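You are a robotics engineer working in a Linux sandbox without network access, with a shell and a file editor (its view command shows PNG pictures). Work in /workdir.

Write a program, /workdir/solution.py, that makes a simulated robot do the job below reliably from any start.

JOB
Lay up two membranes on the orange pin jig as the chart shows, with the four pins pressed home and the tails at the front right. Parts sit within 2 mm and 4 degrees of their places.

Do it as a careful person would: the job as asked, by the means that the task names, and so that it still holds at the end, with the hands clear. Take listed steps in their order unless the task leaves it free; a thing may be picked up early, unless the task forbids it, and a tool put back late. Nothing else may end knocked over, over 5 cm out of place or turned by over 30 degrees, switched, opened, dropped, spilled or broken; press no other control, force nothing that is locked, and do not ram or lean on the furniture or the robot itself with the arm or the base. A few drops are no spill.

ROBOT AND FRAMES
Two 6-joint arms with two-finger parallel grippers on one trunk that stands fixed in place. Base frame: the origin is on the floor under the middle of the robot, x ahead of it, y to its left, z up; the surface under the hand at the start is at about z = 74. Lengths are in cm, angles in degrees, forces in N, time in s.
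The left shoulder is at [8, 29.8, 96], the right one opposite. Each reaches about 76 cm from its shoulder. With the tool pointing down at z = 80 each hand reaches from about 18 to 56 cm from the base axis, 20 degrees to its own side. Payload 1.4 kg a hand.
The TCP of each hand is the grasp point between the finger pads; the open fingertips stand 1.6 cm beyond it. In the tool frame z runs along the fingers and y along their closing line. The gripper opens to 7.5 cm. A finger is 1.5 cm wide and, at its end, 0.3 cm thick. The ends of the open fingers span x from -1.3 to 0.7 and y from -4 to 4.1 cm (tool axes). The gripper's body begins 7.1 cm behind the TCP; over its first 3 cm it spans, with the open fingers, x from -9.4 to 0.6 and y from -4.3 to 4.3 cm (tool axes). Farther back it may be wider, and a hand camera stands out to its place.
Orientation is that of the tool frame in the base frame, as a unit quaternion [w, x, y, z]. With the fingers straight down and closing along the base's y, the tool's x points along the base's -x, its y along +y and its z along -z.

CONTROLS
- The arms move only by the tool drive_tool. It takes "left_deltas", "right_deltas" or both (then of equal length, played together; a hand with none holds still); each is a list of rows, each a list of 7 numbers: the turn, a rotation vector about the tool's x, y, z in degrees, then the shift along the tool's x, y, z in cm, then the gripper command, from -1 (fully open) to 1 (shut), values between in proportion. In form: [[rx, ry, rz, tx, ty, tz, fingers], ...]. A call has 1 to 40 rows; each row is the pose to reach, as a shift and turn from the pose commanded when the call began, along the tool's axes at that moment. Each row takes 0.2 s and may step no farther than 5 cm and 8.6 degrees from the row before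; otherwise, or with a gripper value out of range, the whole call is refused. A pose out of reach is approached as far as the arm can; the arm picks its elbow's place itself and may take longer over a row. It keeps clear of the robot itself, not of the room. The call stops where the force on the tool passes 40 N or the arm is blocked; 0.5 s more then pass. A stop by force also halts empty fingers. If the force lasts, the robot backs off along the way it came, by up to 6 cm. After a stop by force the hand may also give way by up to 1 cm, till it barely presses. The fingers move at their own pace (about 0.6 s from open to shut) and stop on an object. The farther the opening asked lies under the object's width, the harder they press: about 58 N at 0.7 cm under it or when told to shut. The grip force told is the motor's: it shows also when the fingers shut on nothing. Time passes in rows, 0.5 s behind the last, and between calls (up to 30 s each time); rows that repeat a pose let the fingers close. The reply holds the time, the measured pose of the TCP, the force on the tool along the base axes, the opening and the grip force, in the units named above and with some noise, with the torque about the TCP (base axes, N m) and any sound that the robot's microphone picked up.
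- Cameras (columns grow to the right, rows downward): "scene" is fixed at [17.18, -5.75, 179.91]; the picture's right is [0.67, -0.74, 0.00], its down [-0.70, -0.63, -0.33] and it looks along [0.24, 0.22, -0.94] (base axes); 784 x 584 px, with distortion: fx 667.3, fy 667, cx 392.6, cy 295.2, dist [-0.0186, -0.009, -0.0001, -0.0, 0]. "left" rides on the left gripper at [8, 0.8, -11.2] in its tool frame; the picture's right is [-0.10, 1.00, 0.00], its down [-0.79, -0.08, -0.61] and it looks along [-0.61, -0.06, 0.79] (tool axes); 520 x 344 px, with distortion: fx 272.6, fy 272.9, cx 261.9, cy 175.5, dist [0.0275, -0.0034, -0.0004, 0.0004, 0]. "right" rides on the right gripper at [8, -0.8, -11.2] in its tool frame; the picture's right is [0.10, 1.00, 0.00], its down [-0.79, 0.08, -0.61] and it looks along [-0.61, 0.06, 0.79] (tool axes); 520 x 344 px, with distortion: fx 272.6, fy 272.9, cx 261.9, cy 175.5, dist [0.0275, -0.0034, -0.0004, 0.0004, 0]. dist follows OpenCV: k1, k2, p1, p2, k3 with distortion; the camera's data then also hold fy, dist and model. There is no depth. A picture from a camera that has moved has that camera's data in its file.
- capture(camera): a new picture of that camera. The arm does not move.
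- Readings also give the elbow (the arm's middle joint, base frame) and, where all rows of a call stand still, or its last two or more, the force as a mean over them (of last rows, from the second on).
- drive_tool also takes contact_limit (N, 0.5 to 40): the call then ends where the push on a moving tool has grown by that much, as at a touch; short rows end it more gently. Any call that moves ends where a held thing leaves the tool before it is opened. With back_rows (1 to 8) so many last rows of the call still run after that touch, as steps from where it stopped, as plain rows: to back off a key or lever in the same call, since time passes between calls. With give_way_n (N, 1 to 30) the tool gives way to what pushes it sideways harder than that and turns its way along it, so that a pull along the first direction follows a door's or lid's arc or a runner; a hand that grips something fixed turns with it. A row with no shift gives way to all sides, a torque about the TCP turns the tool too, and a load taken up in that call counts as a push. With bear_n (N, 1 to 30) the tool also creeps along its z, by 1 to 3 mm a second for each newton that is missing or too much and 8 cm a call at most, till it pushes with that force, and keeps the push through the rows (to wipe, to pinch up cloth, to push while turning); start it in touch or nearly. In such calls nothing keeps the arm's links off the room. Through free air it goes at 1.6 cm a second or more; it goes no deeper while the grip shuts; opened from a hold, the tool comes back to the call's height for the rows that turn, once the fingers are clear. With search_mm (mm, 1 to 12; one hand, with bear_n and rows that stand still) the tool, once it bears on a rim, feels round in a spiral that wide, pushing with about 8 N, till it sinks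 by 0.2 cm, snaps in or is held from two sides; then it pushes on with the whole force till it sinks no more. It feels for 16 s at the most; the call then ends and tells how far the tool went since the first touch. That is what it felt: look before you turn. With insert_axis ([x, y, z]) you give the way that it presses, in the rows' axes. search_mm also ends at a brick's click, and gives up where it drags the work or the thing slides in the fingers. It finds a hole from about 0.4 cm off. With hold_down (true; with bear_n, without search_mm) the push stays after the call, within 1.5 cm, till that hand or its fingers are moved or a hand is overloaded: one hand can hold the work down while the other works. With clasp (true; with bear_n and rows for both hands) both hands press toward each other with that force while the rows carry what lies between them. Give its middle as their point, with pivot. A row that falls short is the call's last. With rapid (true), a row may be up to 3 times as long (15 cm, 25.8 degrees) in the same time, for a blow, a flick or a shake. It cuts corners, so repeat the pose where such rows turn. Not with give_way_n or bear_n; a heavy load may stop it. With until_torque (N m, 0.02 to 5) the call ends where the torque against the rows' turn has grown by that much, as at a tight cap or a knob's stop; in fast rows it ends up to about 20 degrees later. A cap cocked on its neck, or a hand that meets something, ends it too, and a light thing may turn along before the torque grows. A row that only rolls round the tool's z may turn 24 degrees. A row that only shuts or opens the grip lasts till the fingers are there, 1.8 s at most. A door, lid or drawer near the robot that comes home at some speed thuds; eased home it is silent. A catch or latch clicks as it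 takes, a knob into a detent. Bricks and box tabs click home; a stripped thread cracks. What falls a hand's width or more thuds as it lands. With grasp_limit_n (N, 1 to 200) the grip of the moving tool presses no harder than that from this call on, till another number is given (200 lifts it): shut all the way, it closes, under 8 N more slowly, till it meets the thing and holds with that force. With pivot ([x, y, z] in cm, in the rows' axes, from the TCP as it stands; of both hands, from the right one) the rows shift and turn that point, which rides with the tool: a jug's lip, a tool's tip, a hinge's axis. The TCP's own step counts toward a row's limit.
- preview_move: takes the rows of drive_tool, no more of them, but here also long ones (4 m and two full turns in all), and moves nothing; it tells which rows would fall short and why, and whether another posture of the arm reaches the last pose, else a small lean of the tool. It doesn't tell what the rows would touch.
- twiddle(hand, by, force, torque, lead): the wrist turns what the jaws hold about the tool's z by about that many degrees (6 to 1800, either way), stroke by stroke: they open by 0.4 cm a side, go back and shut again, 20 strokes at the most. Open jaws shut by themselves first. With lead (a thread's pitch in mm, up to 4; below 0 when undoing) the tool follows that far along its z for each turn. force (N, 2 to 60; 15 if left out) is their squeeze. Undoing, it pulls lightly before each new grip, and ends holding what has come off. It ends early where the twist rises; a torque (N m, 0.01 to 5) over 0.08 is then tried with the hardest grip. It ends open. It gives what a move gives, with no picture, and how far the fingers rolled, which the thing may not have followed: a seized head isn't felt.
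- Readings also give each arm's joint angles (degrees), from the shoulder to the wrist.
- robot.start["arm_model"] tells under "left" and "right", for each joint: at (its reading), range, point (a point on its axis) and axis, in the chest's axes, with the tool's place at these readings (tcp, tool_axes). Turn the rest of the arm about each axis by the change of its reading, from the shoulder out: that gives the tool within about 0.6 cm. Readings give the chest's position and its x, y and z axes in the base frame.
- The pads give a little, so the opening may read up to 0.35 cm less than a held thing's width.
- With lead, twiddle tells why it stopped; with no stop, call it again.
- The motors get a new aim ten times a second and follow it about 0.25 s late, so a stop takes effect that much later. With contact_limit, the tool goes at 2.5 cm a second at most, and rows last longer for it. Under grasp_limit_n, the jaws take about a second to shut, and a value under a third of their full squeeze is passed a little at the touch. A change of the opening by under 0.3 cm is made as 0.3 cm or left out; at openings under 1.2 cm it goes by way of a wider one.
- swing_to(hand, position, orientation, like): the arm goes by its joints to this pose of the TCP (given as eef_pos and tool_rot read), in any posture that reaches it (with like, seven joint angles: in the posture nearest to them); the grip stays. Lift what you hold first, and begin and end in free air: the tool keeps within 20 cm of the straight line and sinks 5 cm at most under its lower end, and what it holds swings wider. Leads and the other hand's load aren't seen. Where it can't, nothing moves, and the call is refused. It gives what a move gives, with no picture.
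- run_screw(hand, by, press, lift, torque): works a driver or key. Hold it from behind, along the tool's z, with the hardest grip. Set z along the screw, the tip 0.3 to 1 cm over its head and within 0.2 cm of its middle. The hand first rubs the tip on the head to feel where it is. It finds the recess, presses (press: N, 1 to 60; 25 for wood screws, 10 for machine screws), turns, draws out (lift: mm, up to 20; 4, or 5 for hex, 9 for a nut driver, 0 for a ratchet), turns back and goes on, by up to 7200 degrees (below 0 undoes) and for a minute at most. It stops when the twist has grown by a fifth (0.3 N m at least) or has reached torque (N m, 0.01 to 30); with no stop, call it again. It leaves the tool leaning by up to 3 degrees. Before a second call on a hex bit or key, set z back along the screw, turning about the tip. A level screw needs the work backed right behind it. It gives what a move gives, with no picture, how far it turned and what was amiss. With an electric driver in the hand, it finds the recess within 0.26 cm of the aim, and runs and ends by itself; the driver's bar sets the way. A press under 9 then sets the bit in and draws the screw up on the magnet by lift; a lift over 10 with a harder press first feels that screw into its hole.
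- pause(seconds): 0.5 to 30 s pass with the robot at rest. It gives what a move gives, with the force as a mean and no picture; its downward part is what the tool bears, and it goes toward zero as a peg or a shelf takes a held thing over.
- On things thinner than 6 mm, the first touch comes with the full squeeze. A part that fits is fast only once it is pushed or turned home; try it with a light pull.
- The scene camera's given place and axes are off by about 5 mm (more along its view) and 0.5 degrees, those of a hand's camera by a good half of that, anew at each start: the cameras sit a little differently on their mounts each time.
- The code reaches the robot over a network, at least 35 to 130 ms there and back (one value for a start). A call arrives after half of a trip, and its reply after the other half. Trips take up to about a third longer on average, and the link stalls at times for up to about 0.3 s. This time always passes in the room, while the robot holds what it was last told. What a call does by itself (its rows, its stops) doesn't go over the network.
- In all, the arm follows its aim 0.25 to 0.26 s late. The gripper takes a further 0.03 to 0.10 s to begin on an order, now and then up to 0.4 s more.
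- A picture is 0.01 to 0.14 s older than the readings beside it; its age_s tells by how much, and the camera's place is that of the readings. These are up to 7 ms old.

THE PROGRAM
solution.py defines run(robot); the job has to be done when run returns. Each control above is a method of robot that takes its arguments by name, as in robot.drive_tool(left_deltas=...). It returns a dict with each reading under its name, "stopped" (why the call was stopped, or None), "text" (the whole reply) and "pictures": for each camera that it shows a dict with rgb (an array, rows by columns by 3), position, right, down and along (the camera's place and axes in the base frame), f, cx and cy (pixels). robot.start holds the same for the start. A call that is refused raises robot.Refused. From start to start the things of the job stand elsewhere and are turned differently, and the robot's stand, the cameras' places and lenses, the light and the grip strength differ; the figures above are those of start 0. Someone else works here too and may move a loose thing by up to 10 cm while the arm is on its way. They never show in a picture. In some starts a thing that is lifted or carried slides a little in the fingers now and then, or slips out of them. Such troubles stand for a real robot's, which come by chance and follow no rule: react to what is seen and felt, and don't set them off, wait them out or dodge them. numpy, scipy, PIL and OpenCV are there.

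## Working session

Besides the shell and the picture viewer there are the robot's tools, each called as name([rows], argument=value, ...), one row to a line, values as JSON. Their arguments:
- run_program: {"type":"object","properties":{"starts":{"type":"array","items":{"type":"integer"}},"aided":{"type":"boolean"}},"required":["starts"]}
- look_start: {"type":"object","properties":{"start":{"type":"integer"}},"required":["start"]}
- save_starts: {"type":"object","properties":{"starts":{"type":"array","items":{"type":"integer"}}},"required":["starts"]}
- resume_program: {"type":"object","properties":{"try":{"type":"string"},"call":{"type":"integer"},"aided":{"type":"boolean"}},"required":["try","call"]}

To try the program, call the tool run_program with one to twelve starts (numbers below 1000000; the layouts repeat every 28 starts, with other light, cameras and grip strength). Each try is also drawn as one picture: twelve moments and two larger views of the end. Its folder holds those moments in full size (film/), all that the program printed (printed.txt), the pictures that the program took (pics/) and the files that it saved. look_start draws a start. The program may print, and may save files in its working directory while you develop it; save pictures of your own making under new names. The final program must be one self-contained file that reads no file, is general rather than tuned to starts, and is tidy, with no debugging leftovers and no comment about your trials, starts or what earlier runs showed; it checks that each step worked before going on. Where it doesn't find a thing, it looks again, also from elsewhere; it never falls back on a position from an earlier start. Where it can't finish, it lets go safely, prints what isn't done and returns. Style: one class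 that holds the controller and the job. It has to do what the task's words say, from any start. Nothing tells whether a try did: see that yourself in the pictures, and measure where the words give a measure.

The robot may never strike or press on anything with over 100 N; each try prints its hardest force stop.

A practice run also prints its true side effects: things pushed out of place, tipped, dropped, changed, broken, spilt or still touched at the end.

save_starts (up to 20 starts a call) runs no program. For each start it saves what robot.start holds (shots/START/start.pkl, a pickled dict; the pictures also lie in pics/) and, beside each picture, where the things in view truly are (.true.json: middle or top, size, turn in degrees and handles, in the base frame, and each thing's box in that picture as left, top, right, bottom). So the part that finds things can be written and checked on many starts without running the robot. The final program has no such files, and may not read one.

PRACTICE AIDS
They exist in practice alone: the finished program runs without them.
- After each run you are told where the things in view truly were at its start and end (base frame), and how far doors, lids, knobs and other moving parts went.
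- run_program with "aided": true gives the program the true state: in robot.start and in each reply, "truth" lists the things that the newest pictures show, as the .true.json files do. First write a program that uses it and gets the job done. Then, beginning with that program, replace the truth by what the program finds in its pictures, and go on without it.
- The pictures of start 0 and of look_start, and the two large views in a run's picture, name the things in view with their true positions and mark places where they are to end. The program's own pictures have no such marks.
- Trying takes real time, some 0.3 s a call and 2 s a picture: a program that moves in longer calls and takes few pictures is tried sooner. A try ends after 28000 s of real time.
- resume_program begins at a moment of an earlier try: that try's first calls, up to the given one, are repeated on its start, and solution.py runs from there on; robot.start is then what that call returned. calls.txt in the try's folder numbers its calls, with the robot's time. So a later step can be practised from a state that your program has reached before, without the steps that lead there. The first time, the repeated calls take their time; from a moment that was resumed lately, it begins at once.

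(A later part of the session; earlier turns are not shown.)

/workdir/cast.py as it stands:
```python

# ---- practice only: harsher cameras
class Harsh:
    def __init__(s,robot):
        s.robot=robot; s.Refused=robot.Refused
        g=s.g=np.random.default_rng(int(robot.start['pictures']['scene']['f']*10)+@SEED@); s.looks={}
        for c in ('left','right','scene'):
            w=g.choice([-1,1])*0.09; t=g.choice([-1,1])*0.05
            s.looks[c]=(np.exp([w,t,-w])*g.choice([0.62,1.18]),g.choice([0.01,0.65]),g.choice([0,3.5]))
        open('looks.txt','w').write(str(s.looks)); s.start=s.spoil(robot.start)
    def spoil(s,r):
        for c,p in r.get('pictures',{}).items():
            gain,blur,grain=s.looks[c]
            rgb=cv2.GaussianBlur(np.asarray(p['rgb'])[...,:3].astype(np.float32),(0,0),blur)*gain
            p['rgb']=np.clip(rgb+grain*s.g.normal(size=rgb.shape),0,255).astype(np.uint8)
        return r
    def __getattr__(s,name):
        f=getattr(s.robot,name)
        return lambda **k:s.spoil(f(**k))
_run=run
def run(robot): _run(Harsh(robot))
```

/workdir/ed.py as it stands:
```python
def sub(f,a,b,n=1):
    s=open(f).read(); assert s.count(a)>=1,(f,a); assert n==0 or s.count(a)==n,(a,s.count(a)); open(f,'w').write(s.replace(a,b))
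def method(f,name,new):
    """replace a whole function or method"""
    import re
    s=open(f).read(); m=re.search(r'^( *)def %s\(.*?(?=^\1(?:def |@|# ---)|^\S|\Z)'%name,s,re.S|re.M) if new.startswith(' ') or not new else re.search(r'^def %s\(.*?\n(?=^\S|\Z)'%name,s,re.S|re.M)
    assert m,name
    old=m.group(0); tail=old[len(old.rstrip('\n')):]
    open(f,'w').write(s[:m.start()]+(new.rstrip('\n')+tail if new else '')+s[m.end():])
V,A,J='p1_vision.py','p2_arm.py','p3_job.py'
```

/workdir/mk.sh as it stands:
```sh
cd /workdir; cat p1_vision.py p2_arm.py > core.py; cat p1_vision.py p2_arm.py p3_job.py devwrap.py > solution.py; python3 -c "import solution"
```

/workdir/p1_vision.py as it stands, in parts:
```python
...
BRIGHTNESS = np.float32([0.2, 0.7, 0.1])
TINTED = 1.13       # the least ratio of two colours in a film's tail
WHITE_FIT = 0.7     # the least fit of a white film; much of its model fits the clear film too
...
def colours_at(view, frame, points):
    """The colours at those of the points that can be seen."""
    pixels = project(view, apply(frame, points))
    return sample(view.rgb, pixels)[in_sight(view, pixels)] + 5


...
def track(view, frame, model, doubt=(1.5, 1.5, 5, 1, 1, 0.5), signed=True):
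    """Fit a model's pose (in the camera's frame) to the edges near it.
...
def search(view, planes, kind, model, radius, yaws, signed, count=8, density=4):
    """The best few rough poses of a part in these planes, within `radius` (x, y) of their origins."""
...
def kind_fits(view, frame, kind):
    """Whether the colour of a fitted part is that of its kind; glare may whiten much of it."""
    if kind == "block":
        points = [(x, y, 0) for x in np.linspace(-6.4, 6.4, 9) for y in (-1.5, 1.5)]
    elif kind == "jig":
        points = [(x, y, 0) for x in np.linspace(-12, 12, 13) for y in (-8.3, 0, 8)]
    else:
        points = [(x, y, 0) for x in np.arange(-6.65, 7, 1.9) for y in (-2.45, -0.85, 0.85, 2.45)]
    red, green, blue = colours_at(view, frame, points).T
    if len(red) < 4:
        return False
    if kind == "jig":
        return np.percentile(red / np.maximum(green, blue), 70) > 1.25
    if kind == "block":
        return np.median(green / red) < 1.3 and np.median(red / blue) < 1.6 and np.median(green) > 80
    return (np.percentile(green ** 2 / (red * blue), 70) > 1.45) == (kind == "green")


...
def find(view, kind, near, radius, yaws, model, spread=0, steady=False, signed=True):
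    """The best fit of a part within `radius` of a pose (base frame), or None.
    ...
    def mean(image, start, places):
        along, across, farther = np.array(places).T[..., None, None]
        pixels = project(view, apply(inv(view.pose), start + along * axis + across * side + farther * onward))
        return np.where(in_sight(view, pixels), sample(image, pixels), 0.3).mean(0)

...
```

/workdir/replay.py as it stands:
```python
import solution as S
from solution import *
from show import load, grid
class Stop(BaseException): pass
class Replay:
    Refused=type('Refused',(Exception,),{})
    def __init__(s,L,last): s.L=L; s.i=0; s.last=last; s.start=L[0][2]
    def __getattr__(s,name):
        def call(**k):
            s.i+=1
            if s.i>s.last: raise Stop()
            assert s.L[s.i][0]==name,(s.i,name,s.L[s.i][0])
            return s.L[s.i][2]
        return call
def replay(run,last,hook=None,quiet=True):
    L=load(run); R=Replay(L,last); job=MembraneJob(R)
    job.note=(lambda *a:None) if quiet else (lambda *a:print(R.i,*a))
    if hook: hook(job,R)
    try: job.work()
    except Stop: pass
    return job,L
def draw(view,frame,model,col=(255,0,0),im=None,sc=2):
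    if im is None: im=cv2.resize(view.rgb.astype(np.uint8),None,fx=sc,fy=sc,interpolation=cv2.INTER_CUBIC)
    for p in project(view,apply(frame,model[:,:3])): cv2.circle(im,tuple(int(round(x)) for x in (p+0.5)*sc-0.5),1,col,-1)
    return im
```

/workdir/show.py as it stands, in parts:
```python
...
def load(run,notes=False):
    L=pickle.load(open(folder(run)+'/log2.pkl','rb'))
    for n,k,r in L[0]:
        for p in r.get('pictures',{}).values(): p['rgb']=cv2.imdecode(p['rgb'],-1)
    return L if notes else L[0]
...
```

View /workdir/pics/a.png

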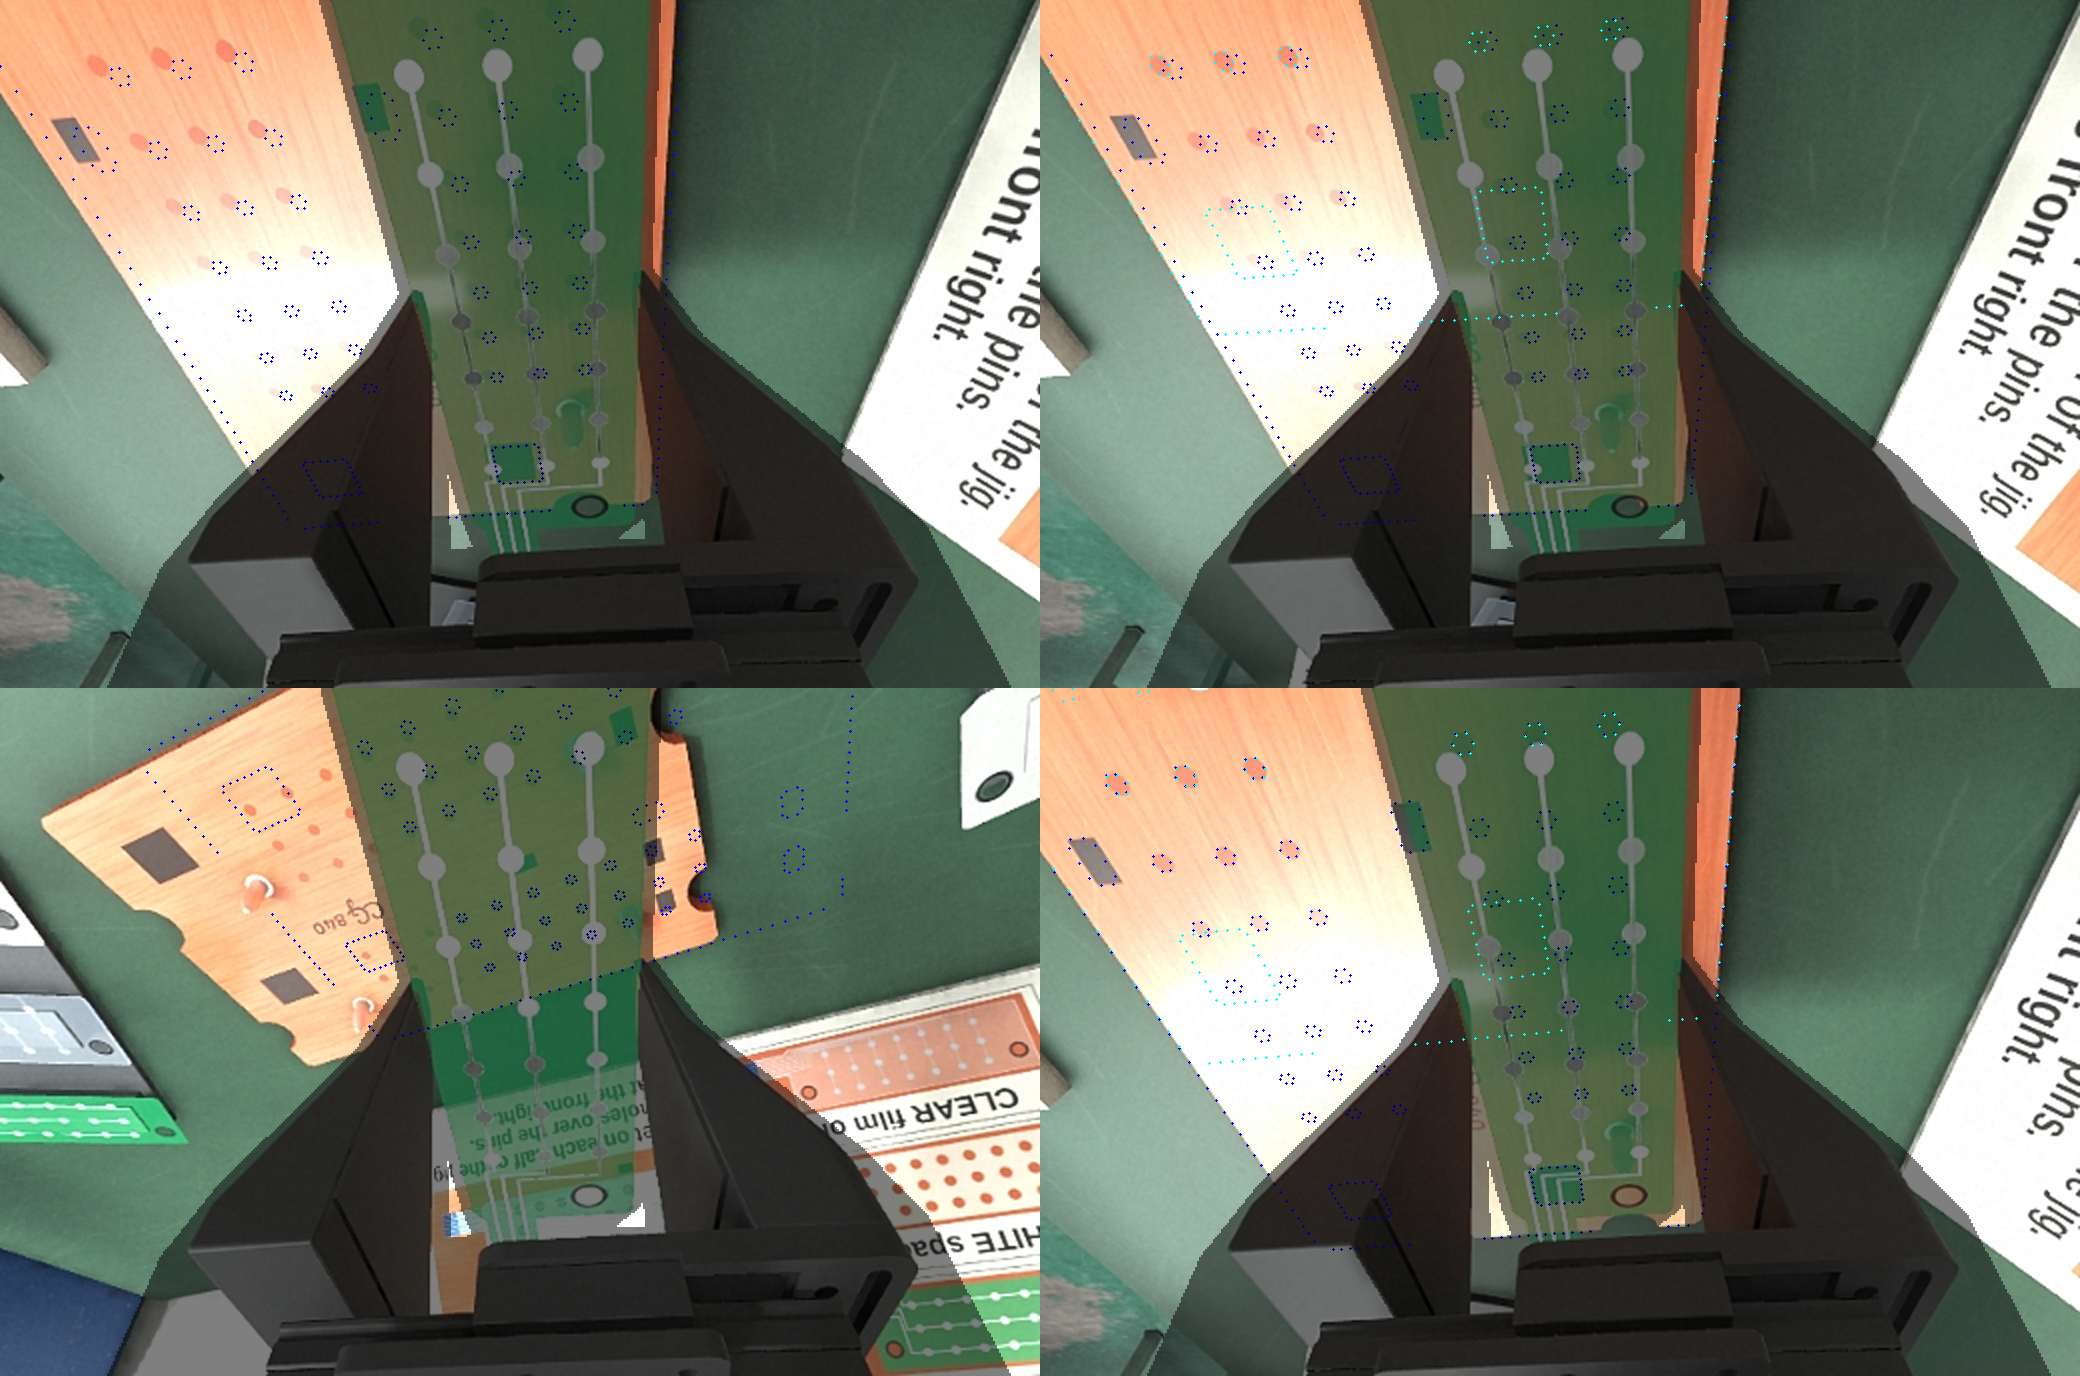

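```bash
cd /workdir; cat > t92.py <<'E'
from replay import *
import pickle
calls=pickle.load(open('t91.pkl','rb'))
for i,view,a,r in calls:
    if a[4]: continue
    exp=inv(view.pose)@a[0]
    fit=track(view,exp,a[3],(1.5,1.5,8,2,2,.6)); fit=fit and track(view,fit.frame,a[3],(1.5,1.5,8,2,2,.6))
    pts=[(x,y,0) for x in np.linspace(-12,12,13) for y in (-8.3,0,8)]
    red,green,blue=colours_at(view,fit.frame,pts).T
    print(i,'%.2f'%fit.fit,round(fit.score),np.array(fit.share),kind_fits(view,fit.frame,'jig'),np.sort(red/np.maximum(green,blue)),np.sort(red/blue))
E
python3 t92.py
```

```text
151 0.88 130 [1.   0.83 0.9  0.  ] False [1.   1.   1.   1.   1.   1.02 1.07 1.12 1.15 1.25 1.28 1.38] [1.   1.   1.   1.05 1.08 1.14 1.21 1.32 1.34 1.55 1.57 1.81]
155 0.89 140 [1.   0.85 1.   0.  ] False [1.   1.   1.   1.   1.02 1.09 1.23 1.36] [1.   1.   1.03 1.07 1.15 1.25 1.51 1.76]
186 0.22 -182 [0.35 0.07 0.16 0.  ] False [0.71 0.71 0.72 0.73 0.75 0.83 1.12 1.15 1.16 1.17 1.19 1.21 1.23 1.36] [0.86 0.88 0.9  0.91 0.92 1.   1.38 1.43 1.44 1.47 1.5  1.55 1.56 1.85]
194 0.74 76 [1.   0.63 0.92 0.  ] False [1.   1.   1.   1.   1.01 1.01 1.02 1.06 1.07 1.14 1.19 1.2  1.28 1.33 1.74 1.83] [1.   1.   1.01 1.05 1.06 1.14 1.18 1.21 1.22 1.39 1.46 1.53 1.64 1.77 2.42 2.65]
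```

```bash
cd /workdir; python3 - <<'E'
from ed import *
sub(V,'''        return np.percentile(red / np.maximum(green, blue), 70) > 1.25
''','''        return np.mean((red > 1.25 * np.maximum(green, blue)) | (red > OVEREXPOSED)) > 0.3
''')
sub(V,'''TINTED = 1.13 ''','''OVEREXPOSED = 240   # from this level on, a colour says little
TINTED = 1.13 ''')
E
sh mk.sh; cat > t93.py <<'E'
from replay import *
import pickle
calls=pickle.load(open('t91.pkl','rb'))
for i,view,a,r in calls:
    exp=inv(view.pose)@a[0]
    r=find(view,'jig',*a)
    pts=[(x,y,0) for x in np.linspace(-12,12,13) for y in (-8.3,0,8)]
    print(i,a[4:],r and (round(r.fit,2),round(r.score),(inv(exp)@r.frame)[:3,3]), r and np.sort(colours_at(view,r.frame,pts)[:,0]).round())
E
python3 t93.py; grep -c "measure failed" runs/05[5-9]*/out.txt runs/06*/out.txt | grep -v ":0"
```

```text
151 (0, False, True) (np.float64(0.88), 129, array([-0.31, -0.25,  0.21])) [256. 257. 257. 258. 259. 260. 260. 260. 260. 260. 260. 260.]
151 (5, False, True) (np.float64(0.88), 129, array([-0.31, -0.25,  0.21])) [256. 257. 257. 258. 259. 260. 260. 260. 260. 260. 260. 260.]
155 (0, False, True) (np.float64(0.89), 138, array([-0.06, -0.27,  0.07])) [256. 258. 258. 259. 260. 260. 260. 260.]
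155 (5, False, True) (np.float64(0.89), 138, array([-0.06, -0.27,  0.07])) [256. 258. 258. 259. 260. 260. 260. 260.]
186 (0, False, True) (np.float64(1.0), 249, array([ 5.83,  0.31, -0.17])) [256. 258. 258. 258. 258. 259. 259. 259. 259. 260. 260. 260. 260. 260. 260. 260. 260.]
186 (5, False, True) (np.float64(1.0), 249, array([ 5.82,  0.31, -0.17])) [256. 258. 258. 258. 258. 259. 259. 259. 259. 260. 260. 260. 260. 260. 260. 260. 260.]
194 (0, True, True) (np.float64(0.74), 76, array([ 0.03, -0.  , -0.04])) [238. 242. 256. 256. 258. 259. 259. 259. 259. 259. 260. 260. 260. 260. 260. 260.]
194 (5, True, True) (np.float64(0.74), 76, array([ 0.03, -0.  , -0.04])) [238. 242. 256. 256. 258. 259. 259. 259. 259. 259. 260. 260. 260. 260. 260. 260.]
runs/055_start115/out.txt:1
runs/057_start123/out.txt:3
runs/058_start136/out.txt:1
runs/058_start139/out.txt:1
runs/059_start141/out.txt:2
runs/059_start145/out.txt:1
runs/059_start148/out.txt:1
runs/060_start149/out.txt:4
runs/061_start157/out.txt:1
runs/061_start163/out.txt:1
runs/062_start172/out.txt:1
runs/063_start179/out.txt:31
```

save_starts(starts=[1000,1001,1002,1003,1004,1005,1006,1007,1008,1009,1010,1011,1012,1013,1014,1015,1016,1017,1018,1019])

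```text
shots/1000: start.pkl, pics/000_scene.true.json, pics/000_right.true.json, pics/000_left.true.json
shots/1001: start.pkl, pics/000_scene.true.json, pics/000_right.true.json, pics/000_left.true.json
shots/1002: start.pkl, pics/000_scene.true.json, pics/000_right.true.json, pics/000_left.true.json
shots/1003: start.pkl, pics/000_scene.true.json, pics/000_right.true.json, pics/000_left.true.json
shots/1004: start.pkl, pics/000_scene.true.json, pics/000_right.true.json, pics/000_left.true.json
shots/1005: start.pkl, pics/000_scene.true.json, pics/000_right.true.json, pics/000_left.true.json
shots/1006: start.pkl, pics/000_scene.true.json, pics/000_right.true.json, pics/000_left.true.json
shots/1007: start.pkl, pics/000_scene.true.json, pics/000_right.true.json, pics/000_left.true.json
shots/1008: start.pkl, pics/000_scene.true.json, pics/000_right.true.json, pics/000_left.true.json
shots/1009: start.pkl, pics/000_scene.true.json, pics/000_right.true.json, pics/000_left.true.json
shots/1010: start.pkl, pics/000_scene.true.json, pics/000_right.true.json, pics/000_left.true.json
shots/1011: start.pkl, pics/000_scene.true.json, pics/000_right.true.json, pics/000_left.true.json
shots/1012: start.pkl, pics/000_scene.true.json, pics/000_right.true.json, pics/000_left.true.json
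shots/1013: start.pkl, pics/000_scene.true.json, pics/000_right.true.json, pics/000_left.true.json
shots/1014: start.pkl, pics/000_scene.true.json, pics/000_right.true.json, pics/000_left.true.json
shots/1015: start.pkl, pics/000_scene.true.json, pics/000_right.true.json, pics/000_left.true.json
shots/1016: start.pkl, pics/000_scene.true.json, pics/000_right.true.json, pics/000_left.true.json
shots/1017: start.pkl, pics/000_scene.true.json, pics/000_right.true.json, pics/000_left.true.json
shots/1018: start.pkl, pics/000_scene.true.json, pics/000_right.true.json, pics/000_left.true.json
shots/1019: start.pkl, pics/000_scene.true.json, pics/000_right.true.json, pics/000_left.true.json
```

```bash
cd /workdir; ls shots/1000 shots/1000/pics; cat mkc.sh; ls *.py | tr '\n' ' '
```

```text
shots/1000:
pics
start.pkl

shots/1000/pics:
000_left.json
000_left.png
000_left.true.json
000_right.json
000_right.png
000_right.true.json
000_scene.json
000_scene.png
000_scene.true.json
cd /workdir; sh mk.sh; sed "s/@SEED@/$1/" cast.py >> solution.py; python3 -c "import solution"
base.py bench.py cast.py chk.py core.py dev.py dev_ok.py devwrap.py dig.py e1.py e2.py e3.py e4.py e5.py e6.py e60.py e61.py e62.py e63.py e64.py e7.py ed.py exp1.py exp2.py exp3.py final.py kin.py mkfinal.py mock.py mont.py moved.py p1_vision.py p2_arm.py p3_job.py rep.py replay.py show.py solution.py stress.py stress_t.py sum.py t1.py t10.py t11.py t12.py t13.py t14.py t15.py t16.py t17.py t18.py t19.py t2.py t20.py t21.py t22.py t23.py t24.py t25.py t26.py t27.py t28.py t29.py t3.py t30.py t31.py t32.py t33.py t34.py t35.py t36.py t37.py t38.py t39.py t4.py t40.py t41.py t42.py t43.py t44.py t5.py t50.py t51.py t52.py t53.py t54.py t55.py t56.py t57.py t6.py t60.py t61.py t62.py t63.py t64.py t65.py t66.py t67.py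 t68.py t7.py t70.py t71.py t72.py t73.py t74.py t75.py t76.py t77.py t78.py t79.py t8.py t80.py t9.py t90.py t91.py t92.py t93.py vis0.py vis1.py 
```

```bash
cd /workdir; cat cast.py; cat > t94.py <<'E'
import glob,cv2,numpy as np,re,sys
np.set_printoptions(precision=2,suppress=True,linewidth=200)
def stats(d):
    out={}
    for c in ('left','right','scene'):
        im=cv2.imread(f'{d}/pics/000_{c}.png')[...,::-1].astype(np.float32)
        r,g,b=np.moveaxis(im+3,2,0)
        table=(g/r>1.2)&(g/b>1.03)&(g<150)
        grey=im.mean(2)
        noise=np.median(abs(grey-cv2.medianBlur(grey,3))[table]) if table.any() else 0
        gx=np.hypot(cv2.Sobel(grey,-1,1,0),cv2.Sobel(grey,-1,0,1))/8
        rng=cv2.dilate(grey,np.ones((7,7)))-cv2.erode(grey,np.ones((7,7)))
        m=(rng>70)&(gx>=cv2.dilate(gx,np.ones((3,3))))
        t=np.median(im[table],0)
        out[c]=(t[1],t[0]/t[1],t[2]/t[1],noise,np.median(gx[m]/rng[m]))
    return out
if __name__=='__main__':
    ds={re.search(r'(\d+)$',d).group(1):d for d in sorted(glob.glob('runs/0[3-6]*_start*'))}
    old=[(s,stats(d)) for s,d in ds.items()]
    A=np.array([[o[c] for c in ('left','right')] for s,o in old]).reshape(-1,5)
    print(len(old),'pct 0,5,50,95,100\n',np.percentile(A,[0,5,50,95,100],axis=0))
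    for s,o in old:
        if s in('179','123','176'): print(s,np.array(o['left']),np.array(o['right']),np.array(o['scene']))
    for d in sorted(glob.glob('shots/1???')):
        o=stats(d); print(d,np.array(o['left']),np.array(o['right']),np.array(o['scene']))
E
python3 t94.py
```

```text
# ---- practice only: harsher cameras
class Harsh:
    def __init__(s,robot):
        s.robot=robot; s.Refused=robot.Refused
        g=s.g=np.random.default_rng(int(robot.start['pictures']['scene']['f']*10)+@SEED@); s.looks={}
        for c in ('left','right','scene'):
            w=g.choice([-1,1])*0.09; t=g.choice([-1,1])*0.05
            s.looks[c]=(np.exp([w,t,-w])*g.choice([0.62,1.18]),g.choice([0.01,0.65]),g.choice([0,3.5]))
        open('looks.txt','w').write(str(s.looks)); s.start=s.spoil(robot.start)
    def spoil(s,r):
        for c,p in r.get('pictures',{}).items():
            gain,blur,grain=s.looks[c]
            rgb=cv2.GaussianBlur(np.asarray(p['rgb'])[...,:3].astype(np.float32),(0,0),blur)*gain
            p['rgb']=np.clip(rgb+grain*s.g.normal(size=rgb.shape),0,255).astype(np.uint8)
        return r
    def __getattr__(s,name):
        f=getattr(s.robot,name)
        return lambda **k:s.spoil(f(**k))
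_run=run
def run(robot): _run(Harsh(robot))[ WARN:0@1.891] global loadsave.cpp:275 findDecoder imread_('runs/044_start30/pics/000_left.png'): can't open/read file: check file path/integrity
Traceback (most recent call last):
  File "/workdir/t94.py", line 19, in <module>
    old=[(s,stats(d)) for s,d in ds.items()]
            ~~~~~^^^
  File "/workdir/t94.py", line 6, in stats
    im=cv2.imread(f'{d}/pics/000_{c}.png')[...,::-1].astype(np.float32)
       ~~~~~~~~~~~~~~~~~~~~~~~~~~~~~~~~~~~^^^^^^^^^^
TypeError: 'NoneType' object is not subscriptable
```

```bash
cd /workdir; sed -i "s|for d in sorted(glob.glob('runs/0\[3-6\]\*_start\*'))}|for d in sorted(glob.glob('runs/0[3-6]*_start*')) if glob.glob(d+'/pics/000_left.png')}|" t94.py; python3 t94.py 2>&1 | cut -c1-150
```

```text
105 pct 0,5,50,95,100
 [[ 39.     0.57   0.59   0.33   0.3 ]
 [ 67.     0.66   0.74   0.33   0.34]
 [ 84.     0.7    0.8    0.67   0.4 ]
 [105.     0.75   0.86   1.     0.43]
 [117.     0.78   0.89   1.     0.45]]
123 [117.     0.57   0.59   0.33   0.4 ] [91.    0.71  0.85  1.    0.31] [60.    0.68  0.83  0.67  0.4 ]
176 [81.    0.69  0.8   0.67  0.43] [75.    0.69  0.8   0.33  0.4 ] [72.    0.68  0.78  0.33  0.42]
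179 [112.     0.71   0.8    0.67   0.43] [99.    0.74  0.81  0.67  0.4 ] [72.    0.69  0.81  0.33  0.42]
shots/1000 [103.     0.67   0.86   0.67   0.42] [83.    0.71  0.84  0.33  0.37] [78.    0.69  0.85  0.33  0.4 ]
shots/1001 [63.    0.76  0.79  0.33  0.4 ] [85.    0.71  0.85  0.33  0.41] [61.    0.7   0.75  0.67  0.42]
shots/1002 [58.    0.69  0.79  0.67  0.41] [81.    0.68  0.81  0.33  0.41] [62.    0.69  0.84  0.67  0.4 ]
shots/1003 [86.    0.74  0.79  0.67  0.4 ] [99.    0.74  0.81  0.33  0.41] [59.    0.73  0.78  0.33  0.42]
shots/1004 [75.    0.72  0.77  0.33  0.4 ] [82.    0.68  0.8   0.33  0.42] [64.    0.7   0.77  0.67  0.4 ]
shots/1005 [90.    0.68  0.79  0.33  0.4 ] [109.     0.72   0.78   0.67   0.4 ] [66.    0.71  0.74  0.33  0.43]
shots/1006 [66.    0.71  0.8   0.67  0.34] [86.    0.69  0.84  0.33  0.33] [53.    0.66  0.83  0.67  0.41]
shots/1007 [81.    0.68  0.83  0.67  0.37] [88.    0.7   0.83  0.67  0.4 ] [63.    0.65  0.83  0.33  0.4 ]
shots/1008 [84.    0.7   0.82  0.33  0.4 ] [97.    0.7   0.81  0.33  0.4 ] [58.    0.67  0.81  1.    0.4 ]
shots/1009 [84.    0.79  0.75  0.33  0.41] [80.    0.75  0.82  0.33  0.41] [70.    0.7   0.76  1.    0.42]
shots/1010 [73.    0.7   0.78  0.33  0.38] [74.    0.65  0.81  0.67  0.36] [59.    0.66  0.76  0.67  0.41]
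shots/1011 [86.    0.72  0.8   1.    0.41] [88.    0.69  0.82  0.67  0.42] [62.    0.68  0.82  0.33  0.41]
shots/1012 [89.    0.67  0.82  0.67  0.43] [111.     0.69   0.86   0.33   0.41] [69.    0.71  0.81  0.67  0.42]
shots/1013 [68.    0.72  0.79  0.67  0.37] [90.    0.71  0.79  0.33  0.39] [56.    0.73  0.77  0.67  0.42]
shots/1014 [78.    0.73  0.79  0.67  0.36] [65.    0.68  0.8   0.67  0.43] [53.    0.66  0.79  1.    0.4 ]
shots/1015 [75.    0.69  0.8   0.67  0.34] [80.    0.71  0.81  0.67  0.43] [58.    0.67  0.83  0.67  0.4 ]
shots/1016 [95.    0.71  0.8   0.67  0.37] [97.    0.72  0.78  0.33  0.35] [67.    0.73  0.75  0.33  0.42]
shots/1017 [96.    0.7   0.78  0.67  0.36] [102.     0.72   0.77   1.     0.34] [77.    0.69  0.79  0.67  0.41]
shots/1018 [84.    0.71  0.75  0.67  0.42] [78.    0.73  0.74  1.    0.37] [60.    0.7   0.7   0.67  0.4 ]
shots/1019 [84.    0.71  0.85  0.33  0.42] [94.    0.69  0.86  0.67  0.42] [83.    0.7   0.84  0.67  0.41]
```

save_starts(starts=[1020,1021,1022,1023,1024,1025,1026,1027,1028,1029,1030,1031,1032,1033,1034,1035,1036,1037,1038,1039])

```text
shots/1020: start.pkl, pics/000_scene.true.json, pics/000_right.true.json, pics/000_left.true.json
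shots/1021: start.pkl, pics/000_scene.true.json, pics/000_right.true.json, pics/000_left.true.json
shots/1022: start.pkl, pics/000_scene.true.json, pics/000_right.true.json, pics/000_left.true.json
shots/1023: start.pkl, pics/000_scene.true.json, pics/000_right.true.json, pics/000_left.true.json
shots/1024: start.pkl, pics/000_scene.true.json, pics/000_right.true.json, pics/000_left.true.json
shots/1025: start.pkl, pics/000_scene.true.json, pics/000_right.true.json, pics/000_left.true.json
shots/1026: start.pkl, pics/000_scene.true.json, pics/000_right.true.json, pics/000_left.true.json
shots/1027: start.pkl, pics/000_scene.true.json, pics/000_right.true.json, pics/000_left.true.json
shots/1028: start.pkl, pics/000_scene.true.json, pics/000_right.true.json, pics/000_left.true.json
shots/1029: start.pkl, pics/000_scene.true.json, pics/000_right.true.json, pics/000_left.true.json
shots/1030: start.pkl, pics/000_scene.true.json, pics/000_right.true.json, pics/000_left.true.json
shots/1031: start.pkl, pics/000_scene.true.json, pics/000_right.true.json, pics/000_left.true.json
shots/1032: start.pkl, pics/000_scene.true.json, pics/000_right.true.json, pics/000_left.true.json
shots/1033: start.pkl, pics/000_scene.true.json, pics/000_right.true.json, pics/000_left.true.json
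shots/1034: start.pkl, pics/000_scene.true.json, pics/000_right.true.json, pics/000_left.true.json
shots/1035: start.pkl, pics/000_scene.true.json, pics/000_right.true.json, pics/000_left.true.json
shots/1036: start.pkl, pics/000_scene.true.json, pics/000_right.true.json, pics/000_left.true.json
shots/1037: start.pkl, pics/000_scene.true.json, pics/000_right.true.json, pics/000_left.true.json
shots/1038: start.pkl, pics/000_scene.true.json, pics/000_right.true.json, pics/000_left.true.json
shots/1039: start.pkl, pics/000_scene.true.json, pics/000_right.true.json, pics/000_left.true.json
```

save_starts(starts=[1040,1041,1042,1043,1044,1045,1046,1047,1048,1049,1050,1051,1052,1053,1054,1055,1056,1057,1058,1059])

```text
shots/1040: start.pkl, pics/000_scene.true.json, pics/000_right.true.json, pics/000_left.true.json
shots/1041: start.pkl, pics/000_scene.true.json, pics/000_right.true.json, pics/000_left.true.json
shots/1042: start.pkl, pics/000_scene.true.json, pics/000_right.true.json, pics/000_left.true.json
shots/1043: start.pkl, pics/000_scene.true.json, pics/000_right.true.json, pics/000_left.true.json
shots/1044: start.pkl, pics/000_scene.true.json, pics/000_right.true.json, pics/000_left.true.json
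shots/1045: start.pkl, pics/000_scene.true.json, pics/000_right.true.json, pics/000_left.true.json
shots/1046: start.pkl, pics/000_scene.true.json, pics/000_right.true.json, pics/000_left.true.json
shots/1047: start.pkl, pics/000_scene.true.json, pics/000_right.true.json, pics/000_left.true.json
shots/1048: start.pkl, pics/000_scene.true.json, pics/000_right.true.json, pics/000_left.true.json
shots/1049: start.pkl, pics/000_scene.true.json, pics/000_right.true.json, pics/000_left.true.json
shots/1050: start.pkl, pics/000_scene.true.json, pics/000_right.true.json, pics/000_left.true.json
shots/1051: start.pkl, pics/000_scene.true.json, pics/000_right.true.json, pics/000_left.true.json
shots/1052: start.pkl, pics/000_scene.true.json, pics/000_right.true.json, pics/000_left.true.json
shots/1053: start.pkl, pics/000_scene.true.json, pics/000_right.true.json, pics/000_left.true.json
shots/1054: start.pkl, pics/000_scene.true.json, pics/000_right.true.json, pics/000_left.true.json
shots/1055: start.pkl, pics/000_scene.true.json, pics/000_right.true.json, pics/000_left.true.json
shots/1056: start.pkl, pics/000_scene.true.json, pics/000_right.true.json, pics/000_left.true.json
shots/1057: start.pkl, pics/000_scene.true.json, pics/000_right.true.json, pics/000_left.true.json
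shots/1058: start.pkl, pics/000_scene.true.json, pics/000_right.true.json, pics/000_left.true.json
shots/1059: start.pkl, pics/000_scene.true.json, pics/000_right.true.json, pics/000_left.true.json
```

save_starts(starts=[1060,1061,1062,1063,1064,1065,1066,1067,1068,1069,1070,1071,1072,1073,1074,1075,1076,1077,1078,1079])

```text
shots/1060: start.pkl, pics/000_scene.true.json, pics/000_right.true.json, pics/000_left.true.json
shots/1061: start.pkl, pics/000_scene.true.json, pics/000_right.true.json, pics/000_left.true.json
shots/1062: start.pkl, pics/000_scene.true.json, pics/000_right.true.json, pics/000_left.true.json
shots/1063: start.pkl, pics/000_scene.true.json, pics/000_right.true.json, pics/000_left.true.json
shots/1064: start.pkl, pics/000_scene.true.json, pics/000_right.true.json, pics/000_left.true.json
shots/1065: start.pkl, pics/000_scene.true.json, pics/000_right.true.json, pics/000_left.true.json
shots/1066: start.pkl, pics/000_scene.true.json, pics/000_right.true.json, pics/000_left.true.json
shots/1067: start.pkl, pics/000_scene.true.json, pics/000_right.true.json, pics/000_left.true.json
shots/1068: start.pkl, pics/000_scene.true.json, pics/000_right.true.json, pics/000_left.true.json
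shots/1069: start.pkl, pics/000_scene.true.json, pics/000_right.true.json, pics/000_left.true.json
shots/1070: start.pkl, pics/000_scene.true.json, pics/000_right.true.json, pics/000_left.true.json
shots/1071: start.pkl, pics/000_scene.true.json, pics/000_right.true.json, pics/000_left.true.json
shots/1072: start.pkl, pics/000_scene.true.json, pics/000_right.true.json, pics/000_left.true.json
shots/1073: start.pkl, pics/000_scene.true.json, pics/000_right.true.json, pics/000_left.true.json
shots/1074: start.pkl, pics/000_scene.true.json, pics/000_right.true.json, pics/000_left.true.json
shots/1075: start.pkl, pics/000_scene.true.json, pics/000_right.true.json, pics/000_left.true.json
shots/1076: start.pkl, pics/000_scene.true.json, pics/000_right.true.json, pics/000_left.true.json
shots/1077: start.pkl, pics/000_scene.true.json, pics/000_right.true.json, pics/000_left.true.json
shots/1078: start.pkl, pics/000_scene.true.json, pics/000_right.true.json, pics/000_left.true.json
shots/1079: start.pkl, pics/000_scene.true.json, pics/000_right.true.json, pics/000_left.true.json
```

```bash
cd /workdir; cat > t95.py <<'E'
from t94 import *
R={int(d[-4:]):stats(d) for d in sorted(glob.glob('shots/1???'))}
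def top(name,f,n=7): print(name,[(s,s%28,round(float(f(o)),2)) for s,o in sorted(R.items(),key=lambda e:-f(e[1]))[:n]])
top('bright L',lambda o:o['left'][0]); top('bright R',lambda o:o['right'][0]); top('dark',lambda o:-min(o['left'][0],o['right'][0]),4)
top('warm',lambda o:max(o[c][1]/o[c][2] for c in('left','right')),4); top('cold',lambda o:max(o[c][2]/o[c][1] for c in('left','right')),4)
top('blur',lambda o:-min(o[c][4] for c in('left','right')),4); top('scene bright',lambda o:o['scene'][0],3)
E
python3 t95.py
```

```text
bright L [(1065, 1, 106.0), (1000, 20, 103.0), (1032, 24, 102.0), (1048, 12, 100.0), (1066, 2, 99.0), (1072, 8, 99.0), (1057, 21, 98.0)]
bright R [(1029, 21, 117.0), (1048, 12, 114.0), (1012, 4, 111.0), (1005, 25, 109.0), (1026, 18, 108.0), (1079, 15, 108.0), (1032, 24, 105.0)]
dark [(1052, 16, -55.0), (1054, 18, -56.0), (1002, 22, -58.0), (1001, 21, -63.0)]
warm [(1050, 14, 1.1), (1033, 25, 1.06), (1009, 1, 1.05), (1052, 16, 1.02)]
cold [(1049, 13, 1.38), (1000, 20, 1.29), (1025, 17, 1.28), (1047, 11, 1.28)]
blur [(1064, 0, -0.32), (1035, 27, -0.32), (1044, 8, -0.32), (1047, 11, -0.33)]
scene bright [(1026, 18, 91.0), (1061, 25, 90.0), (1079, 15, 88.0)]
```

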